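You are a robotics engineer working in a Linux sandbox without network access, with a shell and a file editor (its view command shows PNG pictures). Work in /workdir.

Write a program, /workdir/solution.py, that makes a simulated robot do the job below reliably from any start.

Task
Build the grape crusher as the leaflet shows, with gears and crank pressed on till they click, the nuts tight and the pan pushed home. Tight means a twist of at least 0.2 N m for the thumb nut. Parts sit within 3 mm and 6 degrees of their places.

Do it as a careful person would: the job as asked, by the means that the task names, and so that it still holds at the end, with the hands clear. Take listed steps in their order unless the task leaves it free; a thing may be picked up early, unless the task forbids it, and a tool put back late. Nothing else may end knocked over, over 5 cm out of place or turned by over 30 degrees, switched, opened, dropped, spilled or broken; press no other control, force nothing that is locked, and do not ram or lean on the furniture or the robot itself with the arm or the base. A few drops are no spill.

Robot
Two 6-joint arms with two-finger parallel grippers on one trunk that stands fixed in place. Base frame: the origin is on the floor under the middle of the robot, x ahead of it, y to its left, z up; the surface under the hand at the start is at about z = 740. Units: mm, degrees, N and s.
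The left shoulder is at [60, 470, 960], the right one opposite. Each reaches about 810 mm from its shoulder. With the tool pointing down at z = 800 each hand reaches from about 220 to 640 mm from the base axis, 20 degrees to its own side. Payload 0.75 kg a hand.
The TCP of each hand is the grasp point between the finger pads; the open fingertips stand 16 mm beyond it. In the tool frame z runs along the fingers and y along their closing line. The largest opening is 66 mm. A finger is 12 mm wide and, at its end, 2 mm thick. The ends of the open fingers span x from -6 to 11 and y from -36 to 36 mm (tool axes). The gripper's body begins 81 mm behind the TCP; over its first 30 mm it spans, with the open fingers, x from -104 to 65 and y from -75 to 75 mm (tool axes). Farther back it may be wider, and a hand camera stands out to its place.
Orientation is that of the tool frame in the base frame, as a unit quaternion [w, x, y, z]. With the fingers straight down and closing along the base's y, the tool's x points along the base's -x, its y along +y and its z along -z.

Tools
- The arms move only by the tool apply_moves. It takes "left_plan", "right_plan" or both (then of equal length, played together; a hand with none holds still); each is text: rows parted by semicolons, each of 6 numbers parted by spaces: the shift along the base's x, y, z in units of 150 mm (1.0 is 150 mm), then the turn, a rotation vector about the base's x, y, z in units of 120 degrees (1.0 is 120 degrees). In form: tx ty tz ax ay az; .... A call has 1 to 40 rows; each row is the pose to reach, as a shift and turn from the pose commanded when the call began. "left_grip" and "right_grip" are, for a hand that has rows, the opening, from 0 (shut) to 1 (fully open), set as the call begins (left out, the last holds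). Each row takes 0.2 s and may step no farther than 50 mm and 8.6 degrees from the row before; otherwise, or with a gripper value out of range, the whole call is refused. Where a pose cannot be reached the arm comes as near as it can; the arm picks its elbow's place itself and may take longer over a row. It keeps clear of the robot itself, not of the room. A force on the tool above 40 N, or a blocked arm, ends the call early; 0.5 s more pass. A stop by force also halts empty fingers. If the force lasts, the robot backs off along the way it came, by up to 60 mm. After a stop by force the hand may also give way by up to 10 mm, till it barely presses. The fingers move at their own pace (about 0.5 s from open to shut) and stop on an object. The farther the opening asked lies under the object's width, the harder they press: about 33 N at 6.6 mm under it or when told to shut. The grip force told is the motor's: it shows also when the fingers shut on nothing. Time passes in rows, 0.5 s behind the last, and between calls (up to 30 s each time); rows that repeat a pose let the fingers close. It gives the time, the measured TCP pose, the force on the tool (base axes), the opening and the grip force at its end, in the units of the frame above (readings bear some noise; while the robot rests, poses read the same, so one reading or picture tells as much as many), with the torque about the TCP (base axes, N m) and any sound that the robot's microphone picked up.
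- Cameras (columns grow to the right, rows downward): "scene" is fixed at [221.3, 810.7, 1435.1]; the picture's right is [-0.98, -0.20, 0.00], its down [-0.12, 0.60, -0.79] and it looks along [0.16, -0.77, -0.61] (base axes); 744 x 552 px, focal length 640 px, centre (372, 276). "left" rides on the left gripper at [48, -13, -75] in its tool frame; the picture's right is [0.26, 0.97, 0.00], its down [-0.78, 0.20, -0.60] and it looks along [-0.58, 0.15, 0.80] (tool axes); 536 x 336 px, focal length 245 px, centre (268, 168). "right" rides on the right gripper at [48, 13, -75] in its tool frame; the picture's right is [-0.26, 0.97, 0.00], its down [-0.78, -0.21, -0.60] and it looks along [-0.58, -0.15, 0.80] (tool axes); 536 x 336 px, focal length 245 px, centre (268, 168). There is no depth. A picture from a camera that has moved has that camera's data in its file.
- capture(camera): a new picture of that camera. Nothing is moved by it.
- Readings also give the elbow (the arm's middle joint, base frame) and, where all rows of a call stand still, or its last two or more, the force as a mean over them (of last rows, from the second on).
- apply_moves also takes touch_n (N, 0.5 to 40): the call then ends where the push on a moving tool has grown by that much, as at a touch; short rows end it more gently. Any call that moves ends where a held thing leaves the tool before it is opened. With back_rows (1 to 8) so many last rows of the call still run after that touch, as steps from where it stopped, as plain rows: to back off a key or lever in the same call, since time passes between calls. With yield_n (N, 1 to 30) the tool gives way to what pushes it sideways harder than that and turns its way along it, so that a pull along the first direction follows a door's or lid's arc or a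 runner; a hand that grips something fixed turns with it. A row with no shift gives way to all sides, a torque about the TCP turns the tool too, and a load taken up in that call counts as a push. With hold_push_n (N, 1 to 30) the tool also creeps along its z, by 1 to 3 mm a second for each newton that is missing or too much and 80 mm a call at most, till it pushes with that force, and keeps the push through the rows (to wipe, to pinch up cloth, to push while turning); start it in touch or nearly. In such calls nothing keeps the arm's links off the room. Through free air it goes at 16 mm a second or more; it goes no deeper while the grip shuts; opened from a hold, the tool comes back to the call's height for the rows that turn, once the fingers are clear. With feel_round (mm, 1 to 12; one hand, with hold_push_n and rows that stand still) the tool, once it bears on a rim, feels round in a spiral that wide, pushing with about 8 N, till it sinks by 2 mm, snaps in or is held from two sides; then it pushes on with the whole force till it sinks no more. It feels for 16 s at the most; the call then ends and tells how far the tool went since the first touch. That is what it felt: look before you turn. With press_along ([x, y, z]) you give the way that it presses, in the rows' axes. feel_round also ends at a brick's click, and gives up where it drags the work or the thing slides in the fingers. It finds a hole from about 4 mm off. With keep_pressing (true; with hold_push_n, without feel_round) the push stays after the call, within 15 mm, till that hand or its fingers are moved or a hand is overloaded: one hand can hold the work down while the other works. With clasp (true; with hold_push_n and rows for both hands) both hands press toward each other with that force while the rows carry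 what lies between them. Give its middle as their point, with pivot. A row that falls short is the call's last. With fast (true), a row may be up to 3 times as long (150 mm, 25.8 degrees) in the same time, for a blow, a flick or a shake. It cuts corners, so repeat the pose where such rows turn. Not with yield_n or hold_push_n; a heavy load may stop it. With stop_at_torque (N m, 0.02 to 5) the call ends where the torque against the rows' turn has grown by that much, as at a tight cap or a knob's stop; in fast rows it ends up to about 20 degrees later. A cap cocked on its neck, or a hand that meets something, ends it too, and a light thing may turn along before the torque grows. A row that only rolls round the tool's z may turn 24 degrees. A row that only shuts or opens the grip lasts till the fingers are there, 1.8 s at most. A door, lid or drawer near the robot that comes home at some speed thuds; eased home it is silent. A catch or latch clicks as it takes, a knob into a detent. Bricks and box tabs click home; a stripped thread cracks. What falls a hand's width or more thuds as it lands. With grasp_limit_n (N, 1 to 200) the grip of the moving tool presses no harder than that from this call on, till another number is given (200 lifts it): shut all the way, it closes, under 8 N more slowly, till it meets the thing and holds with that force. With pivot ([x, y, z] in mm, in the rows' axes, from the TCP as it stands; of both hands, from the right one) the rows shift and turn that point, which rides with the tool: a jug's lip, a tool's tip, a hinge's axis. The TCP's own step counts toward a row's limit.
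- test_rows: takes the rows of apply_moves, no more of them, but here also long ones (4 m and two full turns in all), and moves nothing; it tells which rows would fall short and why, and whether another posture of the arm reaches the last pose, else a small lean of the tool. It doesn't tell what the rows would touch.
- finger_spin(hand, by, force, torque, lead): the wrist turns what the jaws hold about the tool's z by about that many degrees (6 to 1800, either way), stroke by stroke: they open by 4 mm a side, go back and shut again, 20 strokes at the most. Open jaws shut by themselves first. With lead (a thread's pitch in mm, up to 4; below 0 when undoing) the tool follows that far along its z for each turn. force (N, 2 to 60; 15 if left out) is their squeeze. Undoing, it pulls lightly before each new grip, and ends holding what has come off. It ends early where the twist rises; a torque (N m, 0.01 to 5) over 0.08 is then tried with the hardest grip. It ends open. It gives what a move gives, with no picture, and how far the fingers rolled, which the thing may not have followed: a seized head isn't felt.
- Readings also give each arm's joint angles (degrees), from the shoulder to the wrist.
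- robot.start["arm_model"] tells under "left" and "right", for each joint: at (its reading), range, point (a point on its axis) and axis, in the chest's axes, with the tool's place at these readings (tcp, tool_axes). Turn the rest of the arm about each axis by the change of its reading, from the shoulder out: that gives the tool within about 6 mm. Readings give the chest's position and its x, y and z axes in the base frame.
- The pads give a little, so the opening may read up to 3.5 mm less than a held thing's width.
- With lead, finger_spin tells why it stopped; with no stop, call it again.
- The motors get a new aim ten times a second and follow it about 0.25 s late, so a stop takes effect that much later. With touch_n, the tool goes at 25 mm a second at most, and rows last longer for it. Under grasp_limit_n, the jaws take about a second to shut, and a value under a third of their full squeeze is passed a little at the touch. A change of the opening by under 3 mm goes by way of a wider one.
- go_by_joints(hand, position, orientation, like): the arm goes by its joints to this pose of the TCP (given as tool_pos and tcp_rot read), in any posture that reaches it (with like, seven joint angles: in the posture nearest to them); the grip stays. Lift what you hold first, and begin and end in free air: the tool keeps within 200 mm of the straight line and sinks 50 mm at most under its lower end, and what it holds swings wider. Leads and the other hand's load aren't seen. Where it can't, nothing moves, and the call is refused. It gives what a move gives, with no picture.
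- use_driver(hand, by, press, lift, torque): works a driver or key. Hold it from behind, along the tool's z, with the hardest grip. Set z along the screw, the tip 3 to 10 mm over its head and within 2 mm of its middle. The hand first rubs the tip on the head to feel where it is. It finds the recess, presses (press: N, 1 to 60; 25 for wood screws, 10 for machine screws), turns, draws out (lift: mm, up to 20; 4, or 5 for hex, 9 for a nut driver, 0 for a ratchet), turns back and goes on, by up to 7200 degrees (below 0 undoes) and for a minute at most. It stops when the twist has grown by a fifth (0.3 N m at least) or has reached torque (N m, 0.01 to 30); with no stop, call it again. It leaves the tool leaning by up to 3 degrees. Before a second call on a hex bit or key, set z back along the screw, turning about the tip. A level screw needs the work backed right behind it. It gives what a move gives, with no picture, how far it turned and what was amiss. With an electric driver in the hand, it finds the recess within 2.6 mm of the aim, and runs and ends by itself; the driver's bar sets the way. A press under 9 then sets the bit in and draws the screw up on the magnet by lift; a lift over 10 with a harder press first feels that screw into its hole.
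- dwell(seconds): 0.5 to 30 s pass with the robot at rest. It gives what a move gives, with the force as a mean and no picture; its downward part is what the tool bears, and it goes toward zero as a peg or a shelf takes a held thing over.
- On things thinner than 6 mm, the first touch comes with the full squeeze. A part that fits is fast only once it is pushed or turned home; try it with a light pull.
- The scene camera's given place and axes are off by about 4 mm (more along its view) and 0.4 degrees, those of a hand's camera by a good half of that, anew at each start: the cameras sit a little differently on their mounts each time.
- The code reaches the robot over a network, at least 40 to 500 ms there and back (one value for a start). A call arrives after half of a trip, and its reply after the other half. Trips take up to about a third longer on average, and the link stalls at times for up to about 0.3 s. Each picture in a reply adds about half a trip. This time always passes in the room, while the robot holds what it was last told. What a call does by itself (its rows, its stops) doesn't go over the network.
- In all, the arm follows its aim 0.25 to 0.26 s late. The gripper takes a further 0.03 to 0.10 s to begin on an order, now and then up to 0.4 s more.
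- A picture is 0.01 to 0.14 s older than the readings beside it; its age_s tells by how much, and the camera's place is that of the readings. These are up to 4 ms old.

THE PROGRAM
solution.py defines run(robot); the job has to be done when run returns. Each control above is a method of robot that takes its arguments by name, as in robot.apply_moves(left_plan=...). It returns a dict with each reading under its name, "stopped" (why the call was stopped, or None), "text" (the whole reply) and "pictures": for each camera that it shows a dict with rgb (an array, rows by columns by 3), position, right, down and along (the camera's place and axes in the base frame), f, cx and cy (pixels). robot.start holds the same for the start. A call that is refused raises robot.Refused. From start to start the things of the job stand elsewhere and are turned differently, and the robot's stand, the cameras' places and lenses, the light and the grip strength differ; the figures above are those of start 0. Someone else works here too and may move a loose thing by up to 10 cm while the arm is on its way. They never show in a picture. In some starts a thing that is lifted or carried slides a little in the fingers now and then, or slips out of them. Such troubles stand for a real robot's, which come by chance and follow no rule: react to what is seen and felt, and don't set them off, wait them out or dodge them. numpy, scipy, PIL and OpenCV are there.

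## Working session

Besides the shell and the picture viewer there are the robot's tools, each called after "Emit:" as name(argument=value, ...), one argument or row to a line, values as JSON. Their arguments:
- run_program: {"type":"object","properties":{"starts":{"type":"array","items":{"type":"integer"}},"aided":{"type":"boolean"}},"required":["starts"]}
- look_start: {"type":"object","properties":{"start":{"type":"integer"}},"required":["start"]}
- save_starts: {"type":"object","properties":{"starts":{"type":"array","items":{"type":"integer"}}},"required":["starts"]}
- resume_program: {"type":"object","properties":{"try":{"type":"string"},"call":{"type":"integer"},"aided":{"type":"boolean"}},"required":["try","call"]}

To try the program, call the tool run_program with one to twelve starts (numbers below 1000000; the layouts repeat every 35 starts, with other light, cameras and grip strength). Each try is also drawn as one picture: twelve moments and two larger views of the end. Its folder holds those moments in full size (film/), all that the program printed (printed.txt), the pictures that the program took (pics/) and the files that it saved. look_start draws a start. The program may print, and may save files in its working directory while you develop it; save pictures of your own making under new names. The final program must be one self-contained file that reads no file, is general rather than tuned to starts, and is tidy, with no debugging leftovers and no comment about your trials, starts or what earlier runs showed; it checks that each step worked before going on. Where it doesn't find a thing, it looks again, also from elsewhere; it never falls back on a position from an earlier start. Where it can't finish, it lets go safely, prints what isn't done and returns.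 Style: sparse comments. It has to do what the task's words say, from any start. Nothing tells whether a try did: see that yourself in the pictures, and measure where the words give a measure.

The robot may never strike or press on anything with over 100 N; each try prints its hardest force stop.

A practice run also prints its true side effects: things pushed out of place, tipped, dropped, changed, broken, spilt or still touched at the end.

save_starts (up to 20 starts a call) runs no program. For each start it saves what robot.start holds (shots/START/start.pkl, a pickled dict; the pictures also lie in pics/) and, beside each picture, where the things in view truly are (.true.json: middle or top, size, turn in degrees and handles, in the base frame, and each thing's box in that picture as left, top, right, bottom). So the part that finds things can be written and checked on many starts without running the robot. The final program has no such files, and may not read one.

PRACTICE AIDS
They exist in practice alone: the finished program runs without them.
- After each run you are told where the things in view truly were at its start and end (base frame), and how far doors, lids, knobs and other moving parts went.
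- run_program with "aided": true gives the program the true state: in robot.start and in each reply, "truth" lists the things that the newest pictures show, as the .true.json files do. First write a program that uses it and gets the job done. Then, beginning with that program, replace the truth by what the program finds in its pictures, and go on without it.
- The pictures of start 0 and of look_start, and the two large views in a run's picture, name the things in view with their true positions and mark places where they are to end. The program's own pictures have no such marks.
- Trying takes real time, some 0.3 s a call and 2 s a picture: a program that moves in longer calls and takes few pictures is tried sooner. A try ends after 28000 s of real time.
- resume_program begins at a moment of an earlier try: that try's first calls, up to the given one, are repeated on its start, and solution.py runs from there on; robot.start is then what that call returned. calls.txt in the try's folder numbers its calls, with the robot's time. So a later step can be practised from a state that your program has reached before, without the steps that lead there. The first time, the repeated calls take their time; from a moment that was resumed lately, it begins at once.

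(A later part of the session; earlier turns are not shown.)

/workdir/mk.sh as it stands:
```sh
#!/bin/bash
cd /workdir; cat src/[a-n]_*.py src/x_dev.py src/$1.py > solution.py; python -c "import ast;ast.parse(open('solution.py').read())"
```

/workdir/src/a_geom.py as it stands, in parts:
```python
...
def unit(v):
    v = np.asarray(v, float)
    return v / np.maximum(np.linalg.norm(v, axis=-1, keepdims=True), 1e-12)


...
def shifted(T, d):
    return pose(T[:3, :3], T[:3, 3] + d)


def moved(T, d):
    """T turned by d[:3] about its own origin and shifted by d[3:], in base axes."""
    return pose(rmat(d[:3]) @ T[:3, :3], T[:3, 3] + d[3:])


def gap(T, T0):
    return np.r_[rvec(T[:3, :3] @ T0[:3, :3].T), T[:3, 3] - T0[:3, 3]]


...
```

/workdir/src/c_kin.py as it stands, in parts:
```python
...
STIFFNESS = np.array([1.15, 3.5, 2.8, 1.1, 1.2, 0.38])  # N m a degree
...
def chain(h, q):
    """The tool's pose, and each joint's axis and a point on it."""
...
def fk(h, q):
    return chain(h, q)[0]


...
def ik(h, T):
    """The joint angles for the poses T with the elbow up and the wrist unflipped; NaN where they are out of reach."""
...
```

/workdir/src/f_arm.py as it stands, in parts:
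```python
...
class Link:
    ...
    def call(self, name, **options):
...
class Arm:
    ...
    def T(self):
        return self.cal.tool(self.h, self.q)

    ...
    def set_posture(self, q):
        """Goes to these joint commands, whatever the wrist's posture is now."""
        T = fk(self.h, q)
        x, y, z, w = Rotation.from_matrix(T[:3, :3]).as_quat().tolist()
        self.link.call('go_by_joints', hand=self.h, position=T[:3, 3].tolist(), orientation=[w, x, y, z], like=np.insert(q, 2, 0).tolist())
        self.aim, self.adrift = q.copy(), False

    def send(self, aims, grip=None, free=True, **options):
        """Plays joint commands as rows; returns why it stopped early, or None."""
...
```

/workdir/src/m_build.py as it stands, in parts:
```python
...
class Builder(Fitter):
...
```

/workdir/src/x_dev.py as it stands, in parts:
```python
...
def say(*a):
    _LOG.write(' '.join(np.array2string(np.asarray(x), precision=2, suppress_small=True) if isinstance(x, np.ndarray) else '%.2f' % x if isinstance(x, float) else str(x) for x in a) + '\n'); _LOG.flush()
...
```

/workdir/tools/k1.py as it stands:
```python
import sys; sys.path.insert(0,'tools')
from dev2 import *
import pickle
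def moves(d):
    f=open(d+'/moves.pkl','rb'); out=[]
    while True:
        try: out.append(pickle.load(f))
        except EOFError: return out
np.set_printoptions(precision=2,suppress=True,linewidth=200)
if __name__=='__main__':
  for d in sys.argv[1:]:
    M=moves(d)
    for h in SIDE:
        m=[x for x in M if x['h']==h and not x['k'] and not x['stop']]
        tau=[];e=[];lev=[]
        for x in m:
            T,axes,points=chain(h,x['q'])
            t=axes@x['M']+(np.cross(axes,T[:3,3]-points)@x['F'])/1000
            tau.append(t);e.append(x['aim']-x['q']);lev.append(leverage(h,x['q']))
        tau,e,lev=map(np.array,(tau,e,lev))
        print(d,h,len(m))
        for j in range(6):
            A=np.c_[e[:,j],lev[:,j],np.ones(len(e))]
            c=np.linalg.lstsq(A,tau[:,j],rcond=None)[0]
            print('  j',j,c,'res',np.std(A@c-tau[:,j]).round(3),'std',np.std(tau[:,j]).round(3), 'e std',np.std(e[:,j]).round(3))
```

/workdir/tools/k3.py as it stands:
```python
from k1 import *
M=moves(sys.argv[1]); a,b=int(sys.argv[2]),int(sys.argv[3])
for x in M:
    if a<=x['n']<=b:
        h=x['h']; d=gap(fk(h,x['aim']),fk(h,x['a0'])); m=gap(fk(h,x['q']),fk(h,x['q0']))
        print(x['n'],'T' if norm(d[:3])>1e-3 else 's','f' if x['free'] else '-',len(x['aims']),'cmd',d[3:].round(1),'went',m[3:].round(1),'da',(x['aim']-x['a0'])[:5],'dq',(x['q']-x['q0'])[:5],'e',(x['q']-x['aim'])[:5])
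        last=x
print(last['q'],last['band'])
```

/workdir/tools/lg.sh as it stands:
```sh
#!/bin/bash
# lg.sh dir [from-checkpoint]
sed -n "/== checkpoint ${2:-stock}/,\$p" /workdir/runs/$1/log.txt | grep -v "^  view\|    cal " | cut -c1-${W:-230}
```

```bash
cd /workdir; cat runs/029_start9/log.txt | cut -c1-200
```

```text
joints dt 1.06 mean [-0.33  0.27  0.16 -0.29 -0.06 -0.38] std [0.04 0.06 0.1  0.13 0.12 0.17]
[[-0.37 -0.37 -0.38 -0.4  -0.32 -0.31 -0.26 -0.37 -0.29 -0.31 -0.35 -0.31
  -0.28 -0.35]
 [ 0.28  0.28  0.13  0.27  0.26  0.35  0.31  0.27  0.24  0.18  0.37  0.24
   0.35  0.25]
 [ 0.21  0.16  0.33  0.24  0.27  0.09  0.09  0.02  0.2   0.31  0.06  0.21
   0.03  0.09]
 [-0.07 -0.09 -0.21 -0.11 -0.3  -0.32 -0.43 -0.4  -0.39 -0.42 -0.35 -0.43
  -0.23 -0.23]
 [-0.13 -0.   -0.14  0.01 -0.28 -0.05 -0.09  0.23 -0.03 -0.18  0.01 -0.22
  -0.02  0.04]
 [-0.65 -0.61 -0.36 -0.63 -0.32 -0.44 -0.18 -0.33 -0.25 -0.07 -0.31 -0.2
  -0.5  -0.43]]
rows dt 1.07 mean [-0.38  0.17  0.28 -0.27 -0.   -0.37] std [0.15 0.09 0.14 0.26 0.25 0.26]
[[-0.22 -0.33 -0.34 -0.4  -0.29 -0.6  -0.73 -0.5  -0.43 -0.46 -0.35 -0.28
  -0.19 -0.21]
 [ 0.21  0.18  0.08  0.14  0.07  0.11  0.25  0.02  0.1   0.41  0.17  0.21
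   0.19  0.23]
 [ 0.18  0.12  0.26  0.22  0.15  0.21  0.19  0.53  0.55  0.28  0.5   0.32
   0.16  0.29]
 [-0.43 -0.41 -0.58 -0.53 -0.77 -0.06  0.15  0.02 -0.01  0.01 -0.09 -0.25
  -0.42 -0.37]
 [-0.06  0.33  0.12  0.36  0.1   0.15  0.43 -0.11 -0.23 -0.03 -0.32 -0.26
  -0.11 -0.39]
 [-0.04 -0.26 -0.05 -0.19 -0.1  -0.43 -0.62 -0.8  -0.56 -0.82 -0.58 -0.35
  -0.13 -0.19]]
rows2 dt 1.44 mean [-0.32  0.24  0.35 -0.33 -0.06 -0.28] std [0.14 0.12 0.14 0.23 0.15 0.27]
[[-0.12 -0.1  -0.05 -0.33 -0.27 -0.31 -0.33 -0.35 -0.54 -0.34 -0.43 -0.4
  -0.44 -0.44]
 [ 0.26  0.25  0.17  0.09  0.05  0.11  0.25  0.28  0.49  0.42  0.28  0.18
   0.38  0.21]
 [ 0.19 -0.    0.27  0.43  0.34  0.5   0.29  0.45  0.42  0.45  0.3   0.58
   0.31  0.35]
 [-0.63 -0.71 -0.51 -0.35 -0.51 -0.46 -0.5  -0.    0.12 -0.12 -0.31 -0.25
  -0.21 -0.17]
 [ 0.06 -0.02 -0.17  0.12 -0.02 -0.24  0.22 -0.25  0.09 -0.13 -0.16 -0.3
   0.09 -0.09]
 [ 0.27 -0.11  0.14 -0.05 -0.2  -0.13 -0.32 -0.54 -0.69 -0.33 -0.52 -0.35
  -0.52 -0.52]]
joints dt 1.06 mean [-0.31  0.27  0.25 -0.3  -0.08 -0.29] std [0.11 0.1  0.11 0.23 0.15 0.24]
[[-0.23 -0.32 -0.22 -0.17 -0.43 -0.42 -0.11 -0.41 -0.41 -0.35 -0.38 -0.26
  -0.42 -0.2 ]
 [ 0.26  0.29  0.16  0.1   0.35  0.41  0.17  0.21  0.41  0.14  0.35  0.24
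   0.39  0.23]
 [ 0.34  0.14  0.23  0.32  0.43  0.11  0.21  0.27  0.15  0.48  0.22  0.25
   0.12  0.18]
 [-0.28 -0.43 -0.6  -0.6  -0.12 -0.42 -0.79 -0.05 -0.06 -0.13 -0.17 -0.21
  -0.05 -0.32]
 [-0.13 -0.03 -0.1  -0.11  0.05  0.31 -0.11 -0.15  0.04 -0.33 -0.07 -0.25
  -0.09 -0.2 ]
 [-0.09 -0.26  0.16 -0.19 -0.31 -0.4  -0.03 -0.29 -0.52 -0.56 -0.63 -0.36
  -0.66  0.03]]
time: 76.0
left_tool_pos: [457.9, 368.6, 1039.1]
left_tcp_rot: [-0.011, 0.001, 1.0, 0.003]
left_force: [-0.3, 0.2, 0.3]
left_wrist_torque: [0.02, 0.03, -0.05]
left_gripper_width: 65.9
left_grip_force: 0.1
left_joint angles: [14.3, 11.0, 0.0, 79.9, -0.1, 90.6, 14.1]
left_elbow: [172.7, 441.3, 1242.1]
right_tool_pos: [271.3, -68.0, 1009.6]
right_tcp_rot: [-0.198, 0.3, 0.884, 0.3]
right_force: [0.7, -0.9, 0.5]
right_wrist_torque: [0.06, -0.04, 0.01]
right_gripper_width: 65.9
right_grip_force: 0.1
right_joint angles: [48.0, 4.5, 0.0, 104.4, 43.9, 54.0, 64.2]
right_elbow: [114.0, -411.8, 1254.1]
chest position: [0.2, -0.1, 960.0]
chest axes: [[1.0, 0.0, 0.0], [0.0, 1.0, 0.0], [0.0, 0.0, 1.0]]
```

```bash
cd /workdir; tools/lg.sh 028_start9 yellow | head -30; cd tools; python k3.py ../runs/028_start9 372 400 | cut -c1-210
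```

```text
== checkpoint yellow call 354 t 745.80
  plan red gear loose [ 507.66 -395.18  795.3 ] 3.02 [('start:r/w45/lean24', 'goal:r/w45/lean57')] 
  close_on red gear width 44.40 of 45.40 miss [ 0.62  0.09 -0.    2.08 -0.16 -0.92] [-0.9 -0.4  0.7] 
    hold red gear sup 0.78 size 641 change [ 1.52  0.42  0.76  1.17 -0.15  0.86] width 44.40
  plan red gear held [ 507.56 -394.45  795.16] 1.98 [('start:r/w45/lean24', 'goal:r/w45/lean56')] 
    peck from [  0.19  -0.15   0.41 -32.76   0.12   0.42] aside [ 0.  0. -0.]
    peck to [-30.68   0.39   0.84] left 30.68 seen [ -0.23   0.51  -0.27 -30.7    0.24   0.94] [ 1.   0.7 -1.2]
    peck from [ -0.33   0.45   0.32 -33.21  -0.39  -0.11] aside [ 0.   0.  -0.2]
    peck to [-31.77  -0.16   0.73] left 31.77 seen [ -0.41   0.33   0.17 -31.81  -0.1    0.94] [-1.9 -0.5 -1.5]
    peck from [ -0.09   0.25  -0.3  -33.45  -1.77  -0.57] aside [ 0.   0.  -0.4]
    peck to [-33.38   0.42   0.5 ] left 33.38 seen [ -0.51   0.34  -0.03 -33.34   0.77   0.32] [-1.7 -0.8 -1.5]
    peck from [ -0.27   0.22  -0.02 -34.84   0.05  -0.32] aside [ 0.  -0.2 -0.4]
    peck to [-35.58   0.73  -0.27] left 35.58 seen [ -0.23   0.01   0.38 -35.25   0.27  -0.32] [ 0.1  1.8 -0.6]
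    peck from [ -0.15   0.27   0.01 -34.54  -0.72  -0.16] aside [ 0.  -0.4 -0.4]
    peck to [-33.69  -0.37   0.4 ] left 33.69 seen [  0.12   0.41  -0.34 -34.18  -0.16   0.51] [ 0.6 -0.3 -0.2]
    peck from [ -0.11   0.43  -0.25 -35.01  -0.18   0.04] aside [ 0.  -0.4 -0.6]
    peck to [-35.43   0.15   0.04] left 35.43 seen [ -0.45   0.17   0.02 -35.26  -0.11   0.3 ] [ 0.5 -0.1 -1.3]
    peck from [ -0.22   0.25  -0.13 -36.51  -1.56  -0.75] aside [ 0.  -0.4 -0.8]
    peck to [-35.94  -1.08   0.21] left 35.94 seen [ -0.43   0.24  -0.15 -36.37  -1.71  -0.52] [ 3.1  2.  -1.5]
    peck from [ -0.84   0.39   0.34 -36.49  -0.18   0.25] aside [ 0.  -0.4 -0.8]
    peck to [-35.96   0.06   0.74] left 35.96 seen [ -0.86   0.6    0.33 -35.49   0.82   1.55] [-1.  -1.3  0. ]
    peck from [ -1.19   0.69   0.07 -35.95  -1.37  -0.27] aside [ 0.  -0.4 -0.8]
    peck to [-35.46  -0.45   1.17] left 35.46 seen [ -1.13   0.54   0.06 -35.53  -0.78   1.12] [-0.5 -1.5 -0.7]
    peck from [ -0.61   0.29  -0.11 -36.2   -0.     2.02] aside [ 0.  -0.4 -0.8]
    peck to [-37.21  -0.97   0.32] left 37.21 seen [ -1.38   0.61   0.02 -37.01  -0.46   0.45] [-0.4 -1.3 -1.3]
    peck from [ -1.1    0.42  -0.25 -37.48  -0.74   0.33] aside [ 0.  -0.2 -1. ]
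    peck to [-36.72   0.9    1.92] left 36.72 seen [ -1.     0.32   0.04 -36.94   0.39   2.  ] [-2.5 -2.3  0.6]
    peck from [ -0.78   0.36  -0.02 -38.82  -0.55   0.45] aside [ 0.  -0.2 -1. ]
    peck to [-39.71  -0.86  -0.11] left 39.71 seen [ -0.92   0.38   0.19 -39.79  -1.47  -0.15] [-0.1 -0.8  0.6]
TROUBLE red a red gear does not go in
373 s - 1 cmd [ 1.8 -1.5  0.2] went [-0.2  0.2  0.2] da [-0.32  0.   -0.06 -0.61  0.16] dq [ 0.01 -0.02  0.   -0.06  0.04] e [ 0.44 -0.01  0.11  0.21 -1.17]
374 s f 1 cmd [-1.8 -2.2 -2. ] went [-1.2 -0.5 -0.6] da [-0.05 -0.1   0.74  1.28  0.34] dq [-0.02 -0.01  0.36  0.91  0.44] e [ 0.46  0.08 -0.28 -0.15 -1.07]
375 s f 1 cmd [1.4 1.3 1.5] went [-1.2 -0.4 -1. ] da [-0.01  0.03 -0.5  -0.98 -0.22] dq [-0.02 -0.02  0.05 -1.11  0.01] e [ 0.45  0.02  0.28 -0.29 -0.84]
376 s f 1 cmd [-0.1  0.2 -1.5] went [0.2 0.  0.3] da [ 0.03  0.21 -0.01  0.48  0.08] dq [ 0.01 -0.03 -0.02  0.01 -0.06] e [ 0.43 -0.22  0.27 -0.76 -0.98]
377 s - 2 cmd [-1.2  1.1 -0.9] went [ 1.6 -0.   0.8] da [ 0.22  0.11  0.03  0.63 -0.06] dq [-0.01  0.02 -0.03  1.24 -0.07] e [ 0.2  -0.31  0.2  -0.15 -0.99]
378 s - 2 cmd [ 0.2 -0.   0.6] went [0.1 0.1 0.2] da [-0.02 -0.06 -0.04 -0.24 -0.03] dq [-0.03  0.01 -0.02 -0.04  0.1 ] e [ 0.19 -0.24  0.22  0.05 -0.85]
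379 s - 2 cmd [ 0.1 -0.1  1.4] went [-0.3  0.1 -0.2] da [-0.02 -0.19  0.   -0.43 -0.08] dq [ 0.04 -0.01 -0.04 -0.41 -0.13] e [ 0.25 -0.06  0.17  0.07 -0.9 ]
381 s - 1 cmd [ 0.4 -0.4  0.2] went [-0.1  0.1  0.1] da [-0.08 -0.03  0.01 -0.17  0.03] dq [-0.01 -0.01 -0.04 -0.29  0.02] e [ 0.31 -0.03  0.13 -0.05 -0.92]
382 s f 1 cmd [ 1.6 -0.8  1.3] went [-0.5  0.3 -0.1] da [-0.22 -0.1  -0.16 -0.89  0.01] dq [-0.    0.01 -0.09 -0.82  0.02] e [ 0.53  0.07  0.2   0.01 -0.91]
383 s f 1 cmd [0.5 0.1 1.1] went [0.1 0.5 1. ] da [-0.03 -0.09 -0.12 -0.49 -0.08] dq [-0.   -0.06 -0.14 -0.59  0.  ] e [ 0.57  0.1   0.17 -0.09 -0.83]
384 s f 2 cmd [-3.6 -3.1 -4.2] went [ 1.2 -0.3  0.7] da [ 0.03 -0.03  1.25  2.58  0.57] dq [0.   0.01 0.23 2.4  0.17] e [ 0.54  0.15 -0.84 -0.27 -1.23]
385 s f 4 cmd [-6.   2.1 -3.5] went [-2.2 -2.4 -3.2] da [0.78 0.11 0.77 2.97 0.01] dq [ 0.14 -0.04  0.94  2.75  0.08] e [-0.11 -0.   -0.67 -0.49 -1.15]
386 s - 3 cmd [3.2 3.7 4.3] went [-0.2  2.1  0.8] da [ 0.07  0.02 -1.25 -2.38 -0.69] dq [ 0.14  0.03 -0.66 -2.58 -0.55] e [-0.04 -0.   -0.07 -0.69 -1.01]
387 s - 2 cmd [ 0.3 -0.1 -0.1] went [0.1 0.2 0.3] da [-0.03  0.03 -0.04 -0.07  0.01] dq [ 0.01 -0.02 -0.04 -0.04 -0.03] e [ 0.01 -0.05 -0.07 -0.66 -1.05]
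389 s - 1 cmd [ 0.1 -0.2 -0.3] went [0.3 0.1 0.5] da [-0.03  0.03  0.02  0.05  0.04] dq [ 0.   -0.02 -0.02  0.22 -0.01] e [ 0.04 -0.1  -0.11 -0.5  -1.11]
390 s f 2 cmd [-2.9 -3.  -3.3] went [-0.6 -0.9 -0.5] da [-0.03 -0.07  1.08  2.01  0.55] dq [ 0.01 -0.02  0.57  2.53  0.49] e [ 0.08 -0.04 -0.63  0.03 -1.16]
391 s f 1 cmd [1.4 1.  0.5] went [-0.5 -0.  -0.2] da [-0.03  0.15 -0.44 -0.63 -0.14] dq [ 0.02 -0.02  0.03 -0.24 -0.01] e [ 0.13 -0.21 -0.15  0.42 -1.03]
392 s f 1 cmd [0.1 0.1 0.2] went [-0.3  0.1 -0.1] da [-0.   -0.01 -0.05 -0.12 -0.03] dq [-0.01  0.   -0.03 -0.37  0.02] e [ 0.12 -0.2  -0.13  0.16 -0.98]
393 s f 1 cmd [-0.   0.4  1.1] went [-0.3 -0.1 -0.3] da [ 0.04 -0.12 -0.06 -0.3  -0.12] dq [ 0.01 -0.01 -0.01 -0.41 -0.1 ] e [ 0.1  -0.09 -0.08  0.05 -0.96]
394 s - 2 cmd [-0.9 -0.7 -1. ] went [0.2 0.1 0.3] da [0.02 0.   0.28 0.6  0.14] dq [-0.01 -0.   -0.01  0.19  0.06] e [ 0.07 -0.09 -0.38 -0.36 -1.04]
395 s - 2 cmd [ 3.5 -2.5 -0.1] went [-0.9  0.5 -0.3] da [-0.59  0.12 -0.22 -1.11  0.29] dq [ 0.01  0.04 -0.02 -0.52  0.18] e [ 0.67 -0.18 -0.18  0.23 -1.15]
397 s - 1 cmd [-1.3  1.4 -1.7] went [ 1.2 -0.6  0.8] da [ 0.26  0.25 -0.02  0.87 -0.03] dq [-0.08 -0.06  0.03  0.6  -0.04] e [ 0.34 -0.48 -0.13 -0.03 -1.16]
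398 s f 1 cmd [-0.8  0.8  3.3] went [-0.5 -0.1 -0.4] da [ 0.15 -0.46  0.01 -0.67 -0.33] dq [ 0.01 -0.01  0.02 -0.38 -0.03] e [ 0.19 -0.04 -0.11  0.26 -0.86]
399 s f 1 cmd [-0.3  0.5 -0.1] went [-0.2 -0.3 -0.4] da [ 0.07  0.03 -0.03  0.12 -0.04] dq [-0.02  0.01  0.01 -0.27 -0.01] e [ 0.09 -0.05 -0.07 -0.13 -0.83]
400 s f 1 cmd [ 0.3 -0.5 -1.8] went [ 0.1 -0.   0.2] da [-0.08  0.23  0.02  0.39  0.18] dq [-0.   -0.02  0.02  0.16  0.01] e [ 0.17 -0.3  -0.08 -0.36 -1.  ]
[ 43.54  32.71 104.56 121.38  21.98 121.38] (array([ 0.21, -0.41, -0.29, -0.06, -0.99,  1.93]), array([0.29, 0.7 , 0.34, 0.13, 0.14, 0.24]))
```

```bash
cd /workdir; cat > src/t12.py <<'E'

def run(robot):
    b = Builder(robot)
    arm = b.arms['right']
    q0 = np.array([20, 0, 95, 0, 85, 20.])
    for axis, size, n in ((Y, 0.002, 10), (Y, 0.03, 20), (Y, 0.1, 20), (Z, 0.1, 20), (Y, 0.3, 14), (Y, 1.0, 10)):
        arm.set_posture(q0 - 3); arm.set_posture(q0)
        E, T0, C0 = [], fk('right', arm.q), fk('right', q0)
        for i in range(1, n + 1):
            b.link.call('apply_moves', right_plan='0 0 0 %.7f %.7f %.7f' % tuple(axis * size / 120))
            E.append(np.r_[gap(fk('right', arm.q), T0)[:3] - axis * size * i, arm.torque])
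        say(axis, size)
        for row in np.array(E).T[:3]: say(' '.join('%5.2f' % v for v in row))
E
./mk.sh t12
```

```text
(no output)
```

Emit:
run_program(
  starts=[9],
  aided=true,
)

```text
start 9: the program ran to its end; ended at 113 s after 106 calls; force stops 0; side effects: none; picture: runs/030_start9/film.png
truly, at the start (base frame, mm): mash pan middle [363.0, 454.0, 773.0], turned -3.0 degrees; bearing block middle [291.0, 40.0, 748.0], turned -92.0 degrees; bearing block middle [398.0, -54.0, 748.0], turned -119.0 degrees; bearing block middle [373.0, 136.0, 748.0], turned 26.0 degrees; bearing block middle [533.0, 130.0, 748.0], turned -22.0 degrees; short shaft roller middle [454.0, -194.0, 776.0], turned -90.0 degrees; long shaft roller middle [444.0, -264.0, 776.0], turned -90.0 degrees; clamp bar middle [649.0, -172.0, 749.0], turned -90.0 degrees; clamp bar middle [559.0, -468.0, 749.0], turned -20.0 degrees; hopper middle [587.0, 362.0, 776.0], turned -103.0 degrees; gear middle [502.0, -330.0, 795.0], turned -90.0 degrees; gear middle [502.0, -394.0, 795.0], turned -90.0 degrees; crank middle [413.0, 254.0, 798.0], turned -97.0 degrees; thumb nut middle [697.0, -256.0, 748.0], turned 110.0 degrees; thumb nut middle [316.0, -375.0, 748.0], turned 0.0 degrees; thumb nut middle [301.0, -188.0, 748.0], turned -58.0 degrees
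truly, at the end (base frame, mm): mash pan middle [363.0, 454.0, 773.0], turned -3.0 degrees; bearing block middle [291.0, 40.0, 748.0], turned -92.0 degrees; bearing block middle [398.0, -54.0, 748.0], turned -119.0 degrees; bearing block middle [533.0, 130.0, 748.0], turned -22.0 degrees; short shaft roller middle [454.0, -194.0, 776.0], turned -90.0 degrees; long shaft roller middle [444.0, -264.0, 776.0], turned -90.0 degrees; clamp bar middle [649.0, -172.0, 749.0], turned -90.0 degrees; clamp bar middle [559.0, -468.0, 749.0], turned -20.0 degrees; hopper middle [587.0, 362.0, 776.0], turned -103.0 degrees; gear middle [502.0, -330.0, 795.0], turned -90.0 degrees; gear middle [502.0, -394.0, 795.0], turned -90.0 degrees; crank middle [413.0, 254.0, 798.0], turned -97.0 degrees; thumb nut middle [697.0, -256.0, 748.0], turned 110.0 degrees; thumb nut middle [316.0, -375.0, 748.0], turned 0.0 degrees; thumb nut middle [301.0, -188.0, 748.0], turned -58.0 degrees; thumb nut middle [480.0, -331.0, 759.0], turned -65.0 degrees
```

```bash
cd /workdir; cat runs/030_start9/log.txt | cut -c1-200
```

```text
[0. 1. 0.] 0.00
-0.22 -0.24 -0.24 -0.32 -0.32 -0.32 -0.32 -0.32 -0.32 -0.33
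 0.68  0.68  0.68  0.69  0.69  0.67  0.68  0.77  0.78  0.78
 0.00  0.01  0.01  0.02  0.02  0.00  0.01  0.00  0.01  0.01
[0. 1. 0.] 0.03
 0.01 -0.00 -0.00 -0.00 -0.09  0.15  0.13  0.13  0.13  0.14  0.14  0.13  0.12  0.11  0.11 -0.09 -0.09 -0.09 -0.09 -0.09
 0.29  0.37  0.35  0.45  0.44  0.72  1.03  1.00  0.97  0.93  0.90  0.89  0.85  0.83  0.80  1.23  1.19  1.16  1.13  1.01
-0.00 -0.00 -0.00 -0.01  0.01 -0.10 -0.10 -0.10 -0.10 -0.09 -0.09 -0.10 -0.11 -0.12 -0.12 -0.11 -0.11 -0.11 -0.11 -0.11
[0. 1. 0.] 0.10
-0.09 -0.09 -0.10 -0.10 -0.10 -0.10 -0.25 -0.26 -0.25 -0.25 -0.26 -0.25  0.01 -0.14 -0.14 -0.14 -0.14 -0.13 -0.24 -0.24
 0.33  0.32  1.28  1.10  0.99  0.89  1.46  1.38  1.26  1.16  1.06  0.95  0.97  1.56  1.46  1.36  1.25  1.15  1.17  1.06
-0.31 -0.31 -0.32 -0.32 -0.32 -0.32 -0.35 -0.35 -0.33 -0.33 -0.35 -0.35 -0.35 -0.36 -0.35 -0.36 -0.36 -0.35 -0.36 -0.36
[0. 0. 1.] 0.10
 0.02 -0.07 -0.07 -0.08 -0.31 -0.32 -0.25 -0.24 -0.24  0.00 -0.08 -0.08 -0.08 -0.08 -0.08 -0.09 -0.09 -0.09 -0.11 -0.12
 0.13  0.22  0.23  0.24  0.79  0.90  1.02  1.02  1.02  1.12  1.12  1.13  1.13  1.14  1.14  1.22  1.22  1.23  1.37  1.35
-0.20 -0.29 -0.39 -0.39 -0.51 -0.61 -0.72 -0.80 -0.90 -0.20 -0.29 -0.39 -0.49 -0.46 -0.56 -0.57 -0.67 -0.77 -0.87 -0.97
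[0. 1. 0.] 0.30
-0.33 -0.33 -0.33 -0.33 -0.48 -0.48 -0.31 -0.36 -0.46 -0.44 -0.48 -0.34 -0.44 -0.46
 0.70  0.40  1.25  0.95  1.25  0.95  0.98  1.01  0.95  1.22  1.28  1.21  1.12  1.04
 0.01  0.01  0.00  0.00 -0.00 -0.00  0.00 -0.00 -0.10 -0.10 -0.11 -0.11 -0.10 -0.11
[0. 1. 0.] 1.00
-0.56 -0.57 -0.48 -0.58 -0.47 -0.59 -0.49 -0.60 -0.48 -0.60
 0.71  1.08  0.80  0.96  0.74  0.98  0.69  0.96  0.75  0.92
-0.55 -0.65 -0.58 -0.56 -0.67 -0.56 -0.57 -0.55 -0.54 -0.46
```

```bash
cd /workdir; cat > src/t12.py <<'E'

def run(robot):
    b = Builder(robot)
    arm = b.arms['right']
    q0 = np.array([20, 0, 95, 0, 85, 20.])
    for turn, shift, n in ((0 * Z, 0 * Z, 8), (0.1 * Z, 0 * Z, 20), (0 * Z, 0.7 * unit([1, 1, -1]), 20), (0.1 * Y, 0 * Z, 20)):
        arm.set_posture(q0 - 3); arm.set_posture(q0)
        E, C = [], fk('right', q0)
        for i in range(n + 1):
            if i:
                b.link.call('apply_moves', right_plan='; '.join(['%.7f %.7f %.7f %.7f %.7f %.7f' % (*(shift / 150), *(turn / 120))] * 4))
                C = moved(C, np.r_[turn, shift])
            T, axes, points = chain('right', arm.q)
            t = axes @ arm.torque + (np.cross(axes, T[:3, 3] - points) @ arm.force) / 1000
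            e = arm.q - ik('right', C)
            E.append(np.r_[e, e - t / STIFFNESS])
        say(turn, shift)
        E = np.array(E).T
        for j in range(6):
            say('e%d' % j, ' '.join('%4d' % (100 * v) for v in E[j]))
            say('a%d' % j, ' '.join('%4d' % (100 * v) for v in E[6 + j]))
E
./mk.sh t12
```

```text
(no output)
```

Emit:
run_program(
  starts=[9],
  aided=true,
)

```text
start 9: the program ran to its end; ended at 121 s after 76 calls; force stops 0; side effects: none; picture: runs/031_start9/film.png
truly, at the start (base frame, mm): mash pan middle [363.0, 454.0, 773.0], turned -3.0 degrees; bearing block middle [291.0, 40.0, 748.0], turned -92.0 degrees; bearing block middle [398.0, -54.0, 748.0], turned -119.0 degrees; bearing block middle [373.0, 136.0, 748.0], turned 26.0 degrees; bearing block middle [533.0, 130.0, 748.0], turned -22.0 degrees; short shaft roller middle [454.0, -194.0, 776.0], turned -90.0 degrees; long shaft roller middle [444.0, -264.0, 776.0], turned -90.0 degrees; clamp bar middle [649.0, -172.0, 749.0], turned -90.0 degrees; clamp bar middle [559.0, -468.0, 749.0], turned -20.0 degrees; hopper middle [587.0, 362.0, 776.0], turned -103.0 degrees; gear middle [502.0, -330.0, 795.0], turned -90.0 degrees; gear middle [502.0, -394.0, 795.0], turned -90.0 degrees; crank middle [413.0, 254.0, 798.0], turned -97.0 degrees; thumb nut middle [697.0, -256.0, 748.0], turned 110.0 degrees; thumb nut middle [316.0, -375.0, 748.0], turned 0.0 degrees; thumb nut middle [301.0, -188.0, 748.0], turned -58.0 degrees
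truly, at the end (base frame, mm): mash pan middle [363.0, 454.0, 773.0], turned -3.0 degrees; bearing block middle [291.0, 40.0, 748.0], turned -92.0 degrees; bearing block middle [398.0, -54.0, 748.0], turned -119.0 degrees; bearing block middle [533.0, 130.0, 748.0], turned -22.0 degrees; short shaft roller middle [454.0, -194.0, 776.0], turned -90.0 degrees; long shaft roller middle [444.0, -264.0, 776.0], turned -90.0 degrees; clamp bar middle [649.0, -172.0, 749.0], turned -90.0 degrees; clamp bar middle [559.0, -468.0, 749.0], turned -20.0 degrees; hopper middle [587.0, 362.0, 776.0], turned -103.0 degrees; gear middle [502.0, -330.0, 795.0], turned -90.0 degrees; gear middle [502.0, -394.0, 795.0], turned -90.0 degrees; crank middle [413.0, 254.0, 798.0], turned -97.0 degrees; thumb nut middle [697.0, -256.0, 748.0], turned 110.0 degrees; thumb nut middle [316.0, -375.0, 748.0], turned 0.0 degrees; thumb nut middle [301.0, -188.0, 748.0], turned -58.0 degrees; thumb nut middle [480.0, -331.0, 759.0], turned -65.0 degrees
```

```bash
cd /workdir; cat runs/031_start9/log.txt | cut -c1-200
```

```text
[0. 0. 0.] [0. 0. 0.]
e0  -29  -27  -24  -19  -15  -16  -15  -14  -14
a0  -27  -15  -20  -50  -20    0  -15  -24  -16
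e1    0   28   27   27   31   36   37   36   35
a1   14   42   38   41   43   46   42   41   42
e2   23   33   37   42   41   38   40   42   46
a2   45   44   44   42   53   45   40   38   51
e3   -8   -6   -6  -14  -14  -11  -11  -11  -11
a3    2    3   -3  -26  -15    0  -12  -13   -8
e4  -43  -10  -12  -13  -16   -9  -11  -12  -13
a4  -29  -12  -15  -30  -15  -13  -17  -27  -15
e5  -40  -38  -35  -31  -26  -27  -26  -26  -25
a5  -24  -27  -22  -13  -16  -17  -13   -7  -17
[0.  0.  0.1] [0. 0. 0.]
e0  -29  -30  -24  -20  -19  -21  -22  -20    0    0   -3   -4   -4   -3    2    1   -3   -3    1    0   -1
a0   -4  -52   -9  -12  -30  -18    2   -2   26   18   13    8   -6    9  -29    1  -44    7   -4   10   15
e1   30   27   28   37   36   40   44   46   46   46   49   46   46   47   50   46   49   49   48   51   51
a1   39   45   34   47   42   48   51   52   51   51   53   56   51   62   57   43   61   71   53   51   45
e2  -14   17   22   23   29   31   28   30   33   34   32   39   43   42   45   50   51   52   56   58   58
a2   -1   31   43   35   44   22   25   29   26   31   46   70   51   76   58   61   75   84   59   68   63
e3  -18  -10  -17  -14  -15   -9   -6   -6  -15  -15   -9   -8   -8   -9  -15  -16   -5   -5  -14  -15  -14
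a3    3  -15   -2   -6  -18  -13    2   -2    1   -9   -6  -10  -15   -8  -38  -24  -31   -7  -22  -17  -12
e4    0   -4   -4   -3   -8    6   13   10   14   13   -5   -9  -11  -12   -6  -14  -12  -13  -13  -17  -17
a4   10  -12   17   -6    2  -18    0   -4    0    5    7   21   -5   12    0    4    0    0  -15    2    2
e5  -61  -30  -15   -2    0    7   16   27   37   47   40   58   68   11   18   34   40   50   44   52   59
a5  -43  -17   -2    5   12  -10    6   17   39   44   24   34   50    1   10   16   35   32   25   34   44
[0. 0. 0.] [ 0.4  0.4 -0.4]
e0  -25  -25  -28  -32  -31  -34  -33  -33  -36  -36  -34  -31  -29  -29  -30  -24  -24  -27  -29  -28  -29
a0  -22  -18  -17    2  -43  -20  -28  -20  -38    7  -49   -1   -4   12  -19   26  -22  -42  -24  -10   -7
e1   14   38   21   30   21   32   26   39   30   39   33   28   18   24   14   10   16   25   21   35   26
a1   33   46   30   27   20   34   23   37   39   34   35   31   21   14    5   20   20   21   19   27   24
e2    2   12   48   46   51   48   53   57   60   59   64   65   70   74   77   77   80   82   86   88   89
a2   32   16   73   21   33   23   20   28   39   14   43   56   60   35   42   67   70   48   65   54   46
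e3  -20  -14  -14   -8   -8  -10  -11   -7   -7   -4   -7  -13  -12   -9  -10  -12  -10  -10   -9   -2   -3
a3   -9   -7   -4   20   -8    6    0    7   -3   26   -8    7    9   18   -1   16   -4  -12   -3    9   13
e4   -9    4   -9    1    6   19   21   16   21   22   15   -4    0    2    9    3    3   -6   -5    1    6
a4    8   -5   12  -29  -18  -26  -28  -29  -28  -43  -24  -29  -18  -42  -31  -37  -22  -57  -39  -43  -64
e5  -36  -25  -29  -33  -20  -23  -21  -22  -25  -26  -23  -21  -18  -19  -18  -15  -13  -16  -19  -17  -28
a5  -23    0  -18  -15    0   -8    4   -6  -17   -3  -10   -5    0   -3    0   -4   -5   -6   -8    0  -12
[0.  0.1 0. ] [0. 0. 0.]
e0  -26  -18  -16  -14   -9   -9   -6   -4   -1    1    2    4    6    7    7   12   13   14   10   12   14
a0   -8  -12  -28   -4  -27   -1  -29   13   11   11    0    9   31   26    3   -5    4  -18  -17   31   22
e1    8   10   35   27   30   23   20   15   31   28   25   17   29   25   16   13    9    3   28   24   21
a1   21   19   39   42   38   27   21   24   29   30   29   18   26   23   -1    4    9    1   24   17   19
e2   17   33   38   50   55   67   70   77   78   81   84   95   95   95  101  103  107  112   95   98  100
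a2   38   39   38   51   51   52   51   75   36   48   63   92   50   57   49   67   89   92   41   73   78
e3  -23  -21   11    8    2    4    1   -2   -8  -11  -14  -21   12    9    5    2   -1   -4    0   -4   -7
a3   -6  -11    0   11   -4    8  -17    8    0   -6  -19  -14   25   23    2   -6   -6  -24  -17    7   -7
e4  -25  -32  -12  -25  -20   -8  -17  -30    2   -7  -15  -37   10    3  -12  -19  -28  -38    4   -5  -12
a4   -9  -35  -20  -46  -36  -34  -49  -50  -60  -63  -59  -47  -49  -48  -61  -60  -57  -65  -72  -35  -46
e5  -36  -16   -7   -5   -1    1    4    6   10   12   14   16   15   17   16   20   21   23   30   32   33
a5  -18   -3   -5   -2    1   -3   -3   14   10    1    9   30   -5    3    3   17    5   10   24   32   31
```

```bash
cd /workdir; cat > src/t12.py <<'E'

def run(robot):
    b = Builder(robot)
    arm = b.arms['right']
    q0 = np.array([20, 0, 95, 0, 85, 20.])
    for mode, n in (('wiggle', 20), ('bump', 20), ('plain', 20), ('jwiggle', 14)):
        arm.set_posture(q0 - 3); arm.set_posture(q0)
        E, C = [], fk('right', q0)
        for i in range(n + 1):
            if i:
                C = moved(C, np.r_[0.1 * Y, 0, 0, 0]) if mode != 'jwiggle' else fk('right', q0 + 0.3 * i)
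                q = ik('right', C)
                first = q + [0, 0, 0, 0, 0, 3] if 'wiggle' in mode else ik('right', shifted(C, -1.0 * X)) if mode == 'bump' else q
                arm.send([first, q], free=False)
            E.append(arm.q - ik('right', C))
        say(mode)
        E = np.array(E).T
        for j in range(6):
            say('e%d' % j, ' '.join('%4d' % (100 * v) for v in E[j]))
E
./mk.sh t12
```

```text
(no output)
```

Emit:
run_program(
  starts=[9],
  aided=true,
)

```text
start 9: the program ran to its end; ended at 103 s after 82 calls; force stops 0; side effects: none; picture: runs/032_start9/film.png
truly, at the start (base frame, mm): mash pan middle [363.0, 454.0, 773.0], turned -3.0 degrees; bearing block middle [291.0, 40.0, 748.0], turned -92.0 degrees; bearing block middle [398.0, -54.0, 748.0], turned -119.0 degrees; bearing block middle [373.0, 136.0, 748.0], turned 26.0 degrees; bearing block middle [533.0, 130.0, 748.0], turned -22.0 degrees; short shaft roller middle [454.0, -194.0, 776.0], turned -90.0 degrees; long shaft roller middle [444.0, -264.0, 776.0], turned -90.0 degrees; clamp bar middle [649.0, -172.0, 749.0], turned -90.0 degrees; clamp bar middle [559.0, -468.0, 749.0], turned -20.0 degrees; hopper middle [587.0, 362.0, 776.0], turned -103.0 degrees; gear middle [502.0, -330.0, 795.0], turned -90.0 degrees; gear middle [502.0, -394.0, 795.0], turned -90.0 degrees; crank middle [413.0, 254.0, 798.0], turned -97.0 degrees; thumb nut middle [697.0, -256.0, 748.0], turned 110.0 degrees; thumb nut middle [316.0, -375.0, 748.0], turned 0.0 degrees; thumb nut middle [301.0, -188.0, 748.0], turned -58.0 degrees
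truly, at the end (base frame, mm): mash pan middle [363.0, 454.0, 773.0], turned -3.0 degrees; bearing block middle [291.0, 40.0, 748.0], turned -92.0 degrees; bearing block middle [398.0, -54.0, 748.0], turned -119.0 degrees; bearing block middle [533.0, 130.0, 748.0], turned -22.0 degrees; short shaft roller middle [454.0, -194.0, 776.0], turned -90.0 degrees; long shaft roller middle [444.0, -264.0, 776.0], turned -90.0 degrees; clamp bar middle [649.0, -172.0, 749.0], turned -90.0 degrees; clamp bar middle [559.0, -468.0, 749.0], turned -20.0 degrees; hopper middle [587.0, 362.0, 776.0], turned -103.0 degrees; gear middle [502.0, -330.0, 795.0], turned -90.0 degrees; gear middle [502.0, -394.0, 795.0], turned -90.0 degrees; crank middle [413.0, 254.0, 798.0], turned -97.0 degrees; thumb nut middle [697.0, -256.0, 748.0], turned 110.0 degrees; thumb nut middle [316.0, -375.0, 748.0], turned 0.0 degrees; thumb nut middle [301.0, -188.0, 748.0], turned -58.0 degrees; thumb nut middle [480.0, -331.0, 759.0], turned -65.0 degrees
```

```bash
cd /workdir; cat runs/032_start9/log.txt | cut -c1-200
```

```text
wiggle
e0  -29  -22  -20  -14  -12  -12   -9   -7   -4   -3   -3    3    4    5    6    5    7   11    5    3    5
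e1    0   22   22   40   42   41   38   33   27   54   51   47   42   37   43   39   30   41   37   39   40
e2   23   38   48   54   56   61   66   72   79   78   81   81   86   90   84   87   96   94  104   97   93
e3   -8  -17  -12    5    5    2    0   -4   -7   -8   -9   13   10    9    1    2   -3   -6   11   13    7
e4  -43  -14   -1   20   15    3   -7  -18  -28    5    9    4   -4   -1  -20  -20    0  -21   -6    1   -7
e5  -40   35   37   29   42   19   58   26   52   75   65   46   59   60   53   61   64   56   15   34   15
bump
e0  -22  -17  -17  -13  -11  -11   -6   -4   -2   -1   -3   -1    0    2    8   10   12   14    3    4    5
e1   22   23   18   21   34   28   26   20   35   51   46   40   33   27   46   44   37   29   24   21   14
e2    3   14   66   73   81   88   92   99  103   61   65   72   80   86   58   57   64   73   78   82   89
e3  -10  -11  -16  -17  -19  -17    7    4    2   -1    2    0   -3   -7  -16  -19  -23    5    9    5    4
e4  -19   -9  -36  -45  -39  -27  -36  -47   -1   13    1   -9  -19  -29   43   36   27    8   -3  -14  -25
e5  -23  -17   -6    0    1    1   13   15   17   18   17   19   21   23   29   32   34   34   23   24   25
plain
e0  -13  -15  -13  -11   -9   -1   -2   -1    0    0    7    8   11   13   10   12   12   10   10   11   13
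e1    0   30   24   20   13   19   30   25   20   15   42   38   29   26   20   17   14   22   18   14    8
e2   27   36   47   55   66   67   82   87   91   97   92   95  102  103  109  113  114  102  105  110  114
e3  -31  -15  -18  -19  -23   -1   -4   -8   -8  -12  -12  -16  -22    8    9    6    4    2    0   -3   -6
e4  -47   -6  -21  -25  -38  -28  -25  -35  -32  -43   -3  -11  -26  -12    0  -10  -19   -9  -19  -29  -39
e5  -12  -14  -12  -10   -7   -2    7    9   10   12   18   19   22   22   20   22   23   21   20   22   23
jwiggle
e0  -22   -5   -7  -30  -28  -35  -29  -28  -36  -47  -32  -33  -29  -23  -15
e1   22   27   29   23   20   17   32   36   34   34   37   32   32   45   46
e2    2    6   17   34   36   16    2   13   17   -4   31   18   16   26   13
e3  -20   -3    3    7    0    2   -7   -7    0    1    0  -11   -8   -7    6
e4  -17    3   -4   -6  -20   -1    3   -3  -12   15  -33  -14  -16  -27  -21
e5  -33   81   76   28   17   17   30   29   28   24   33   30   41   42   41
```

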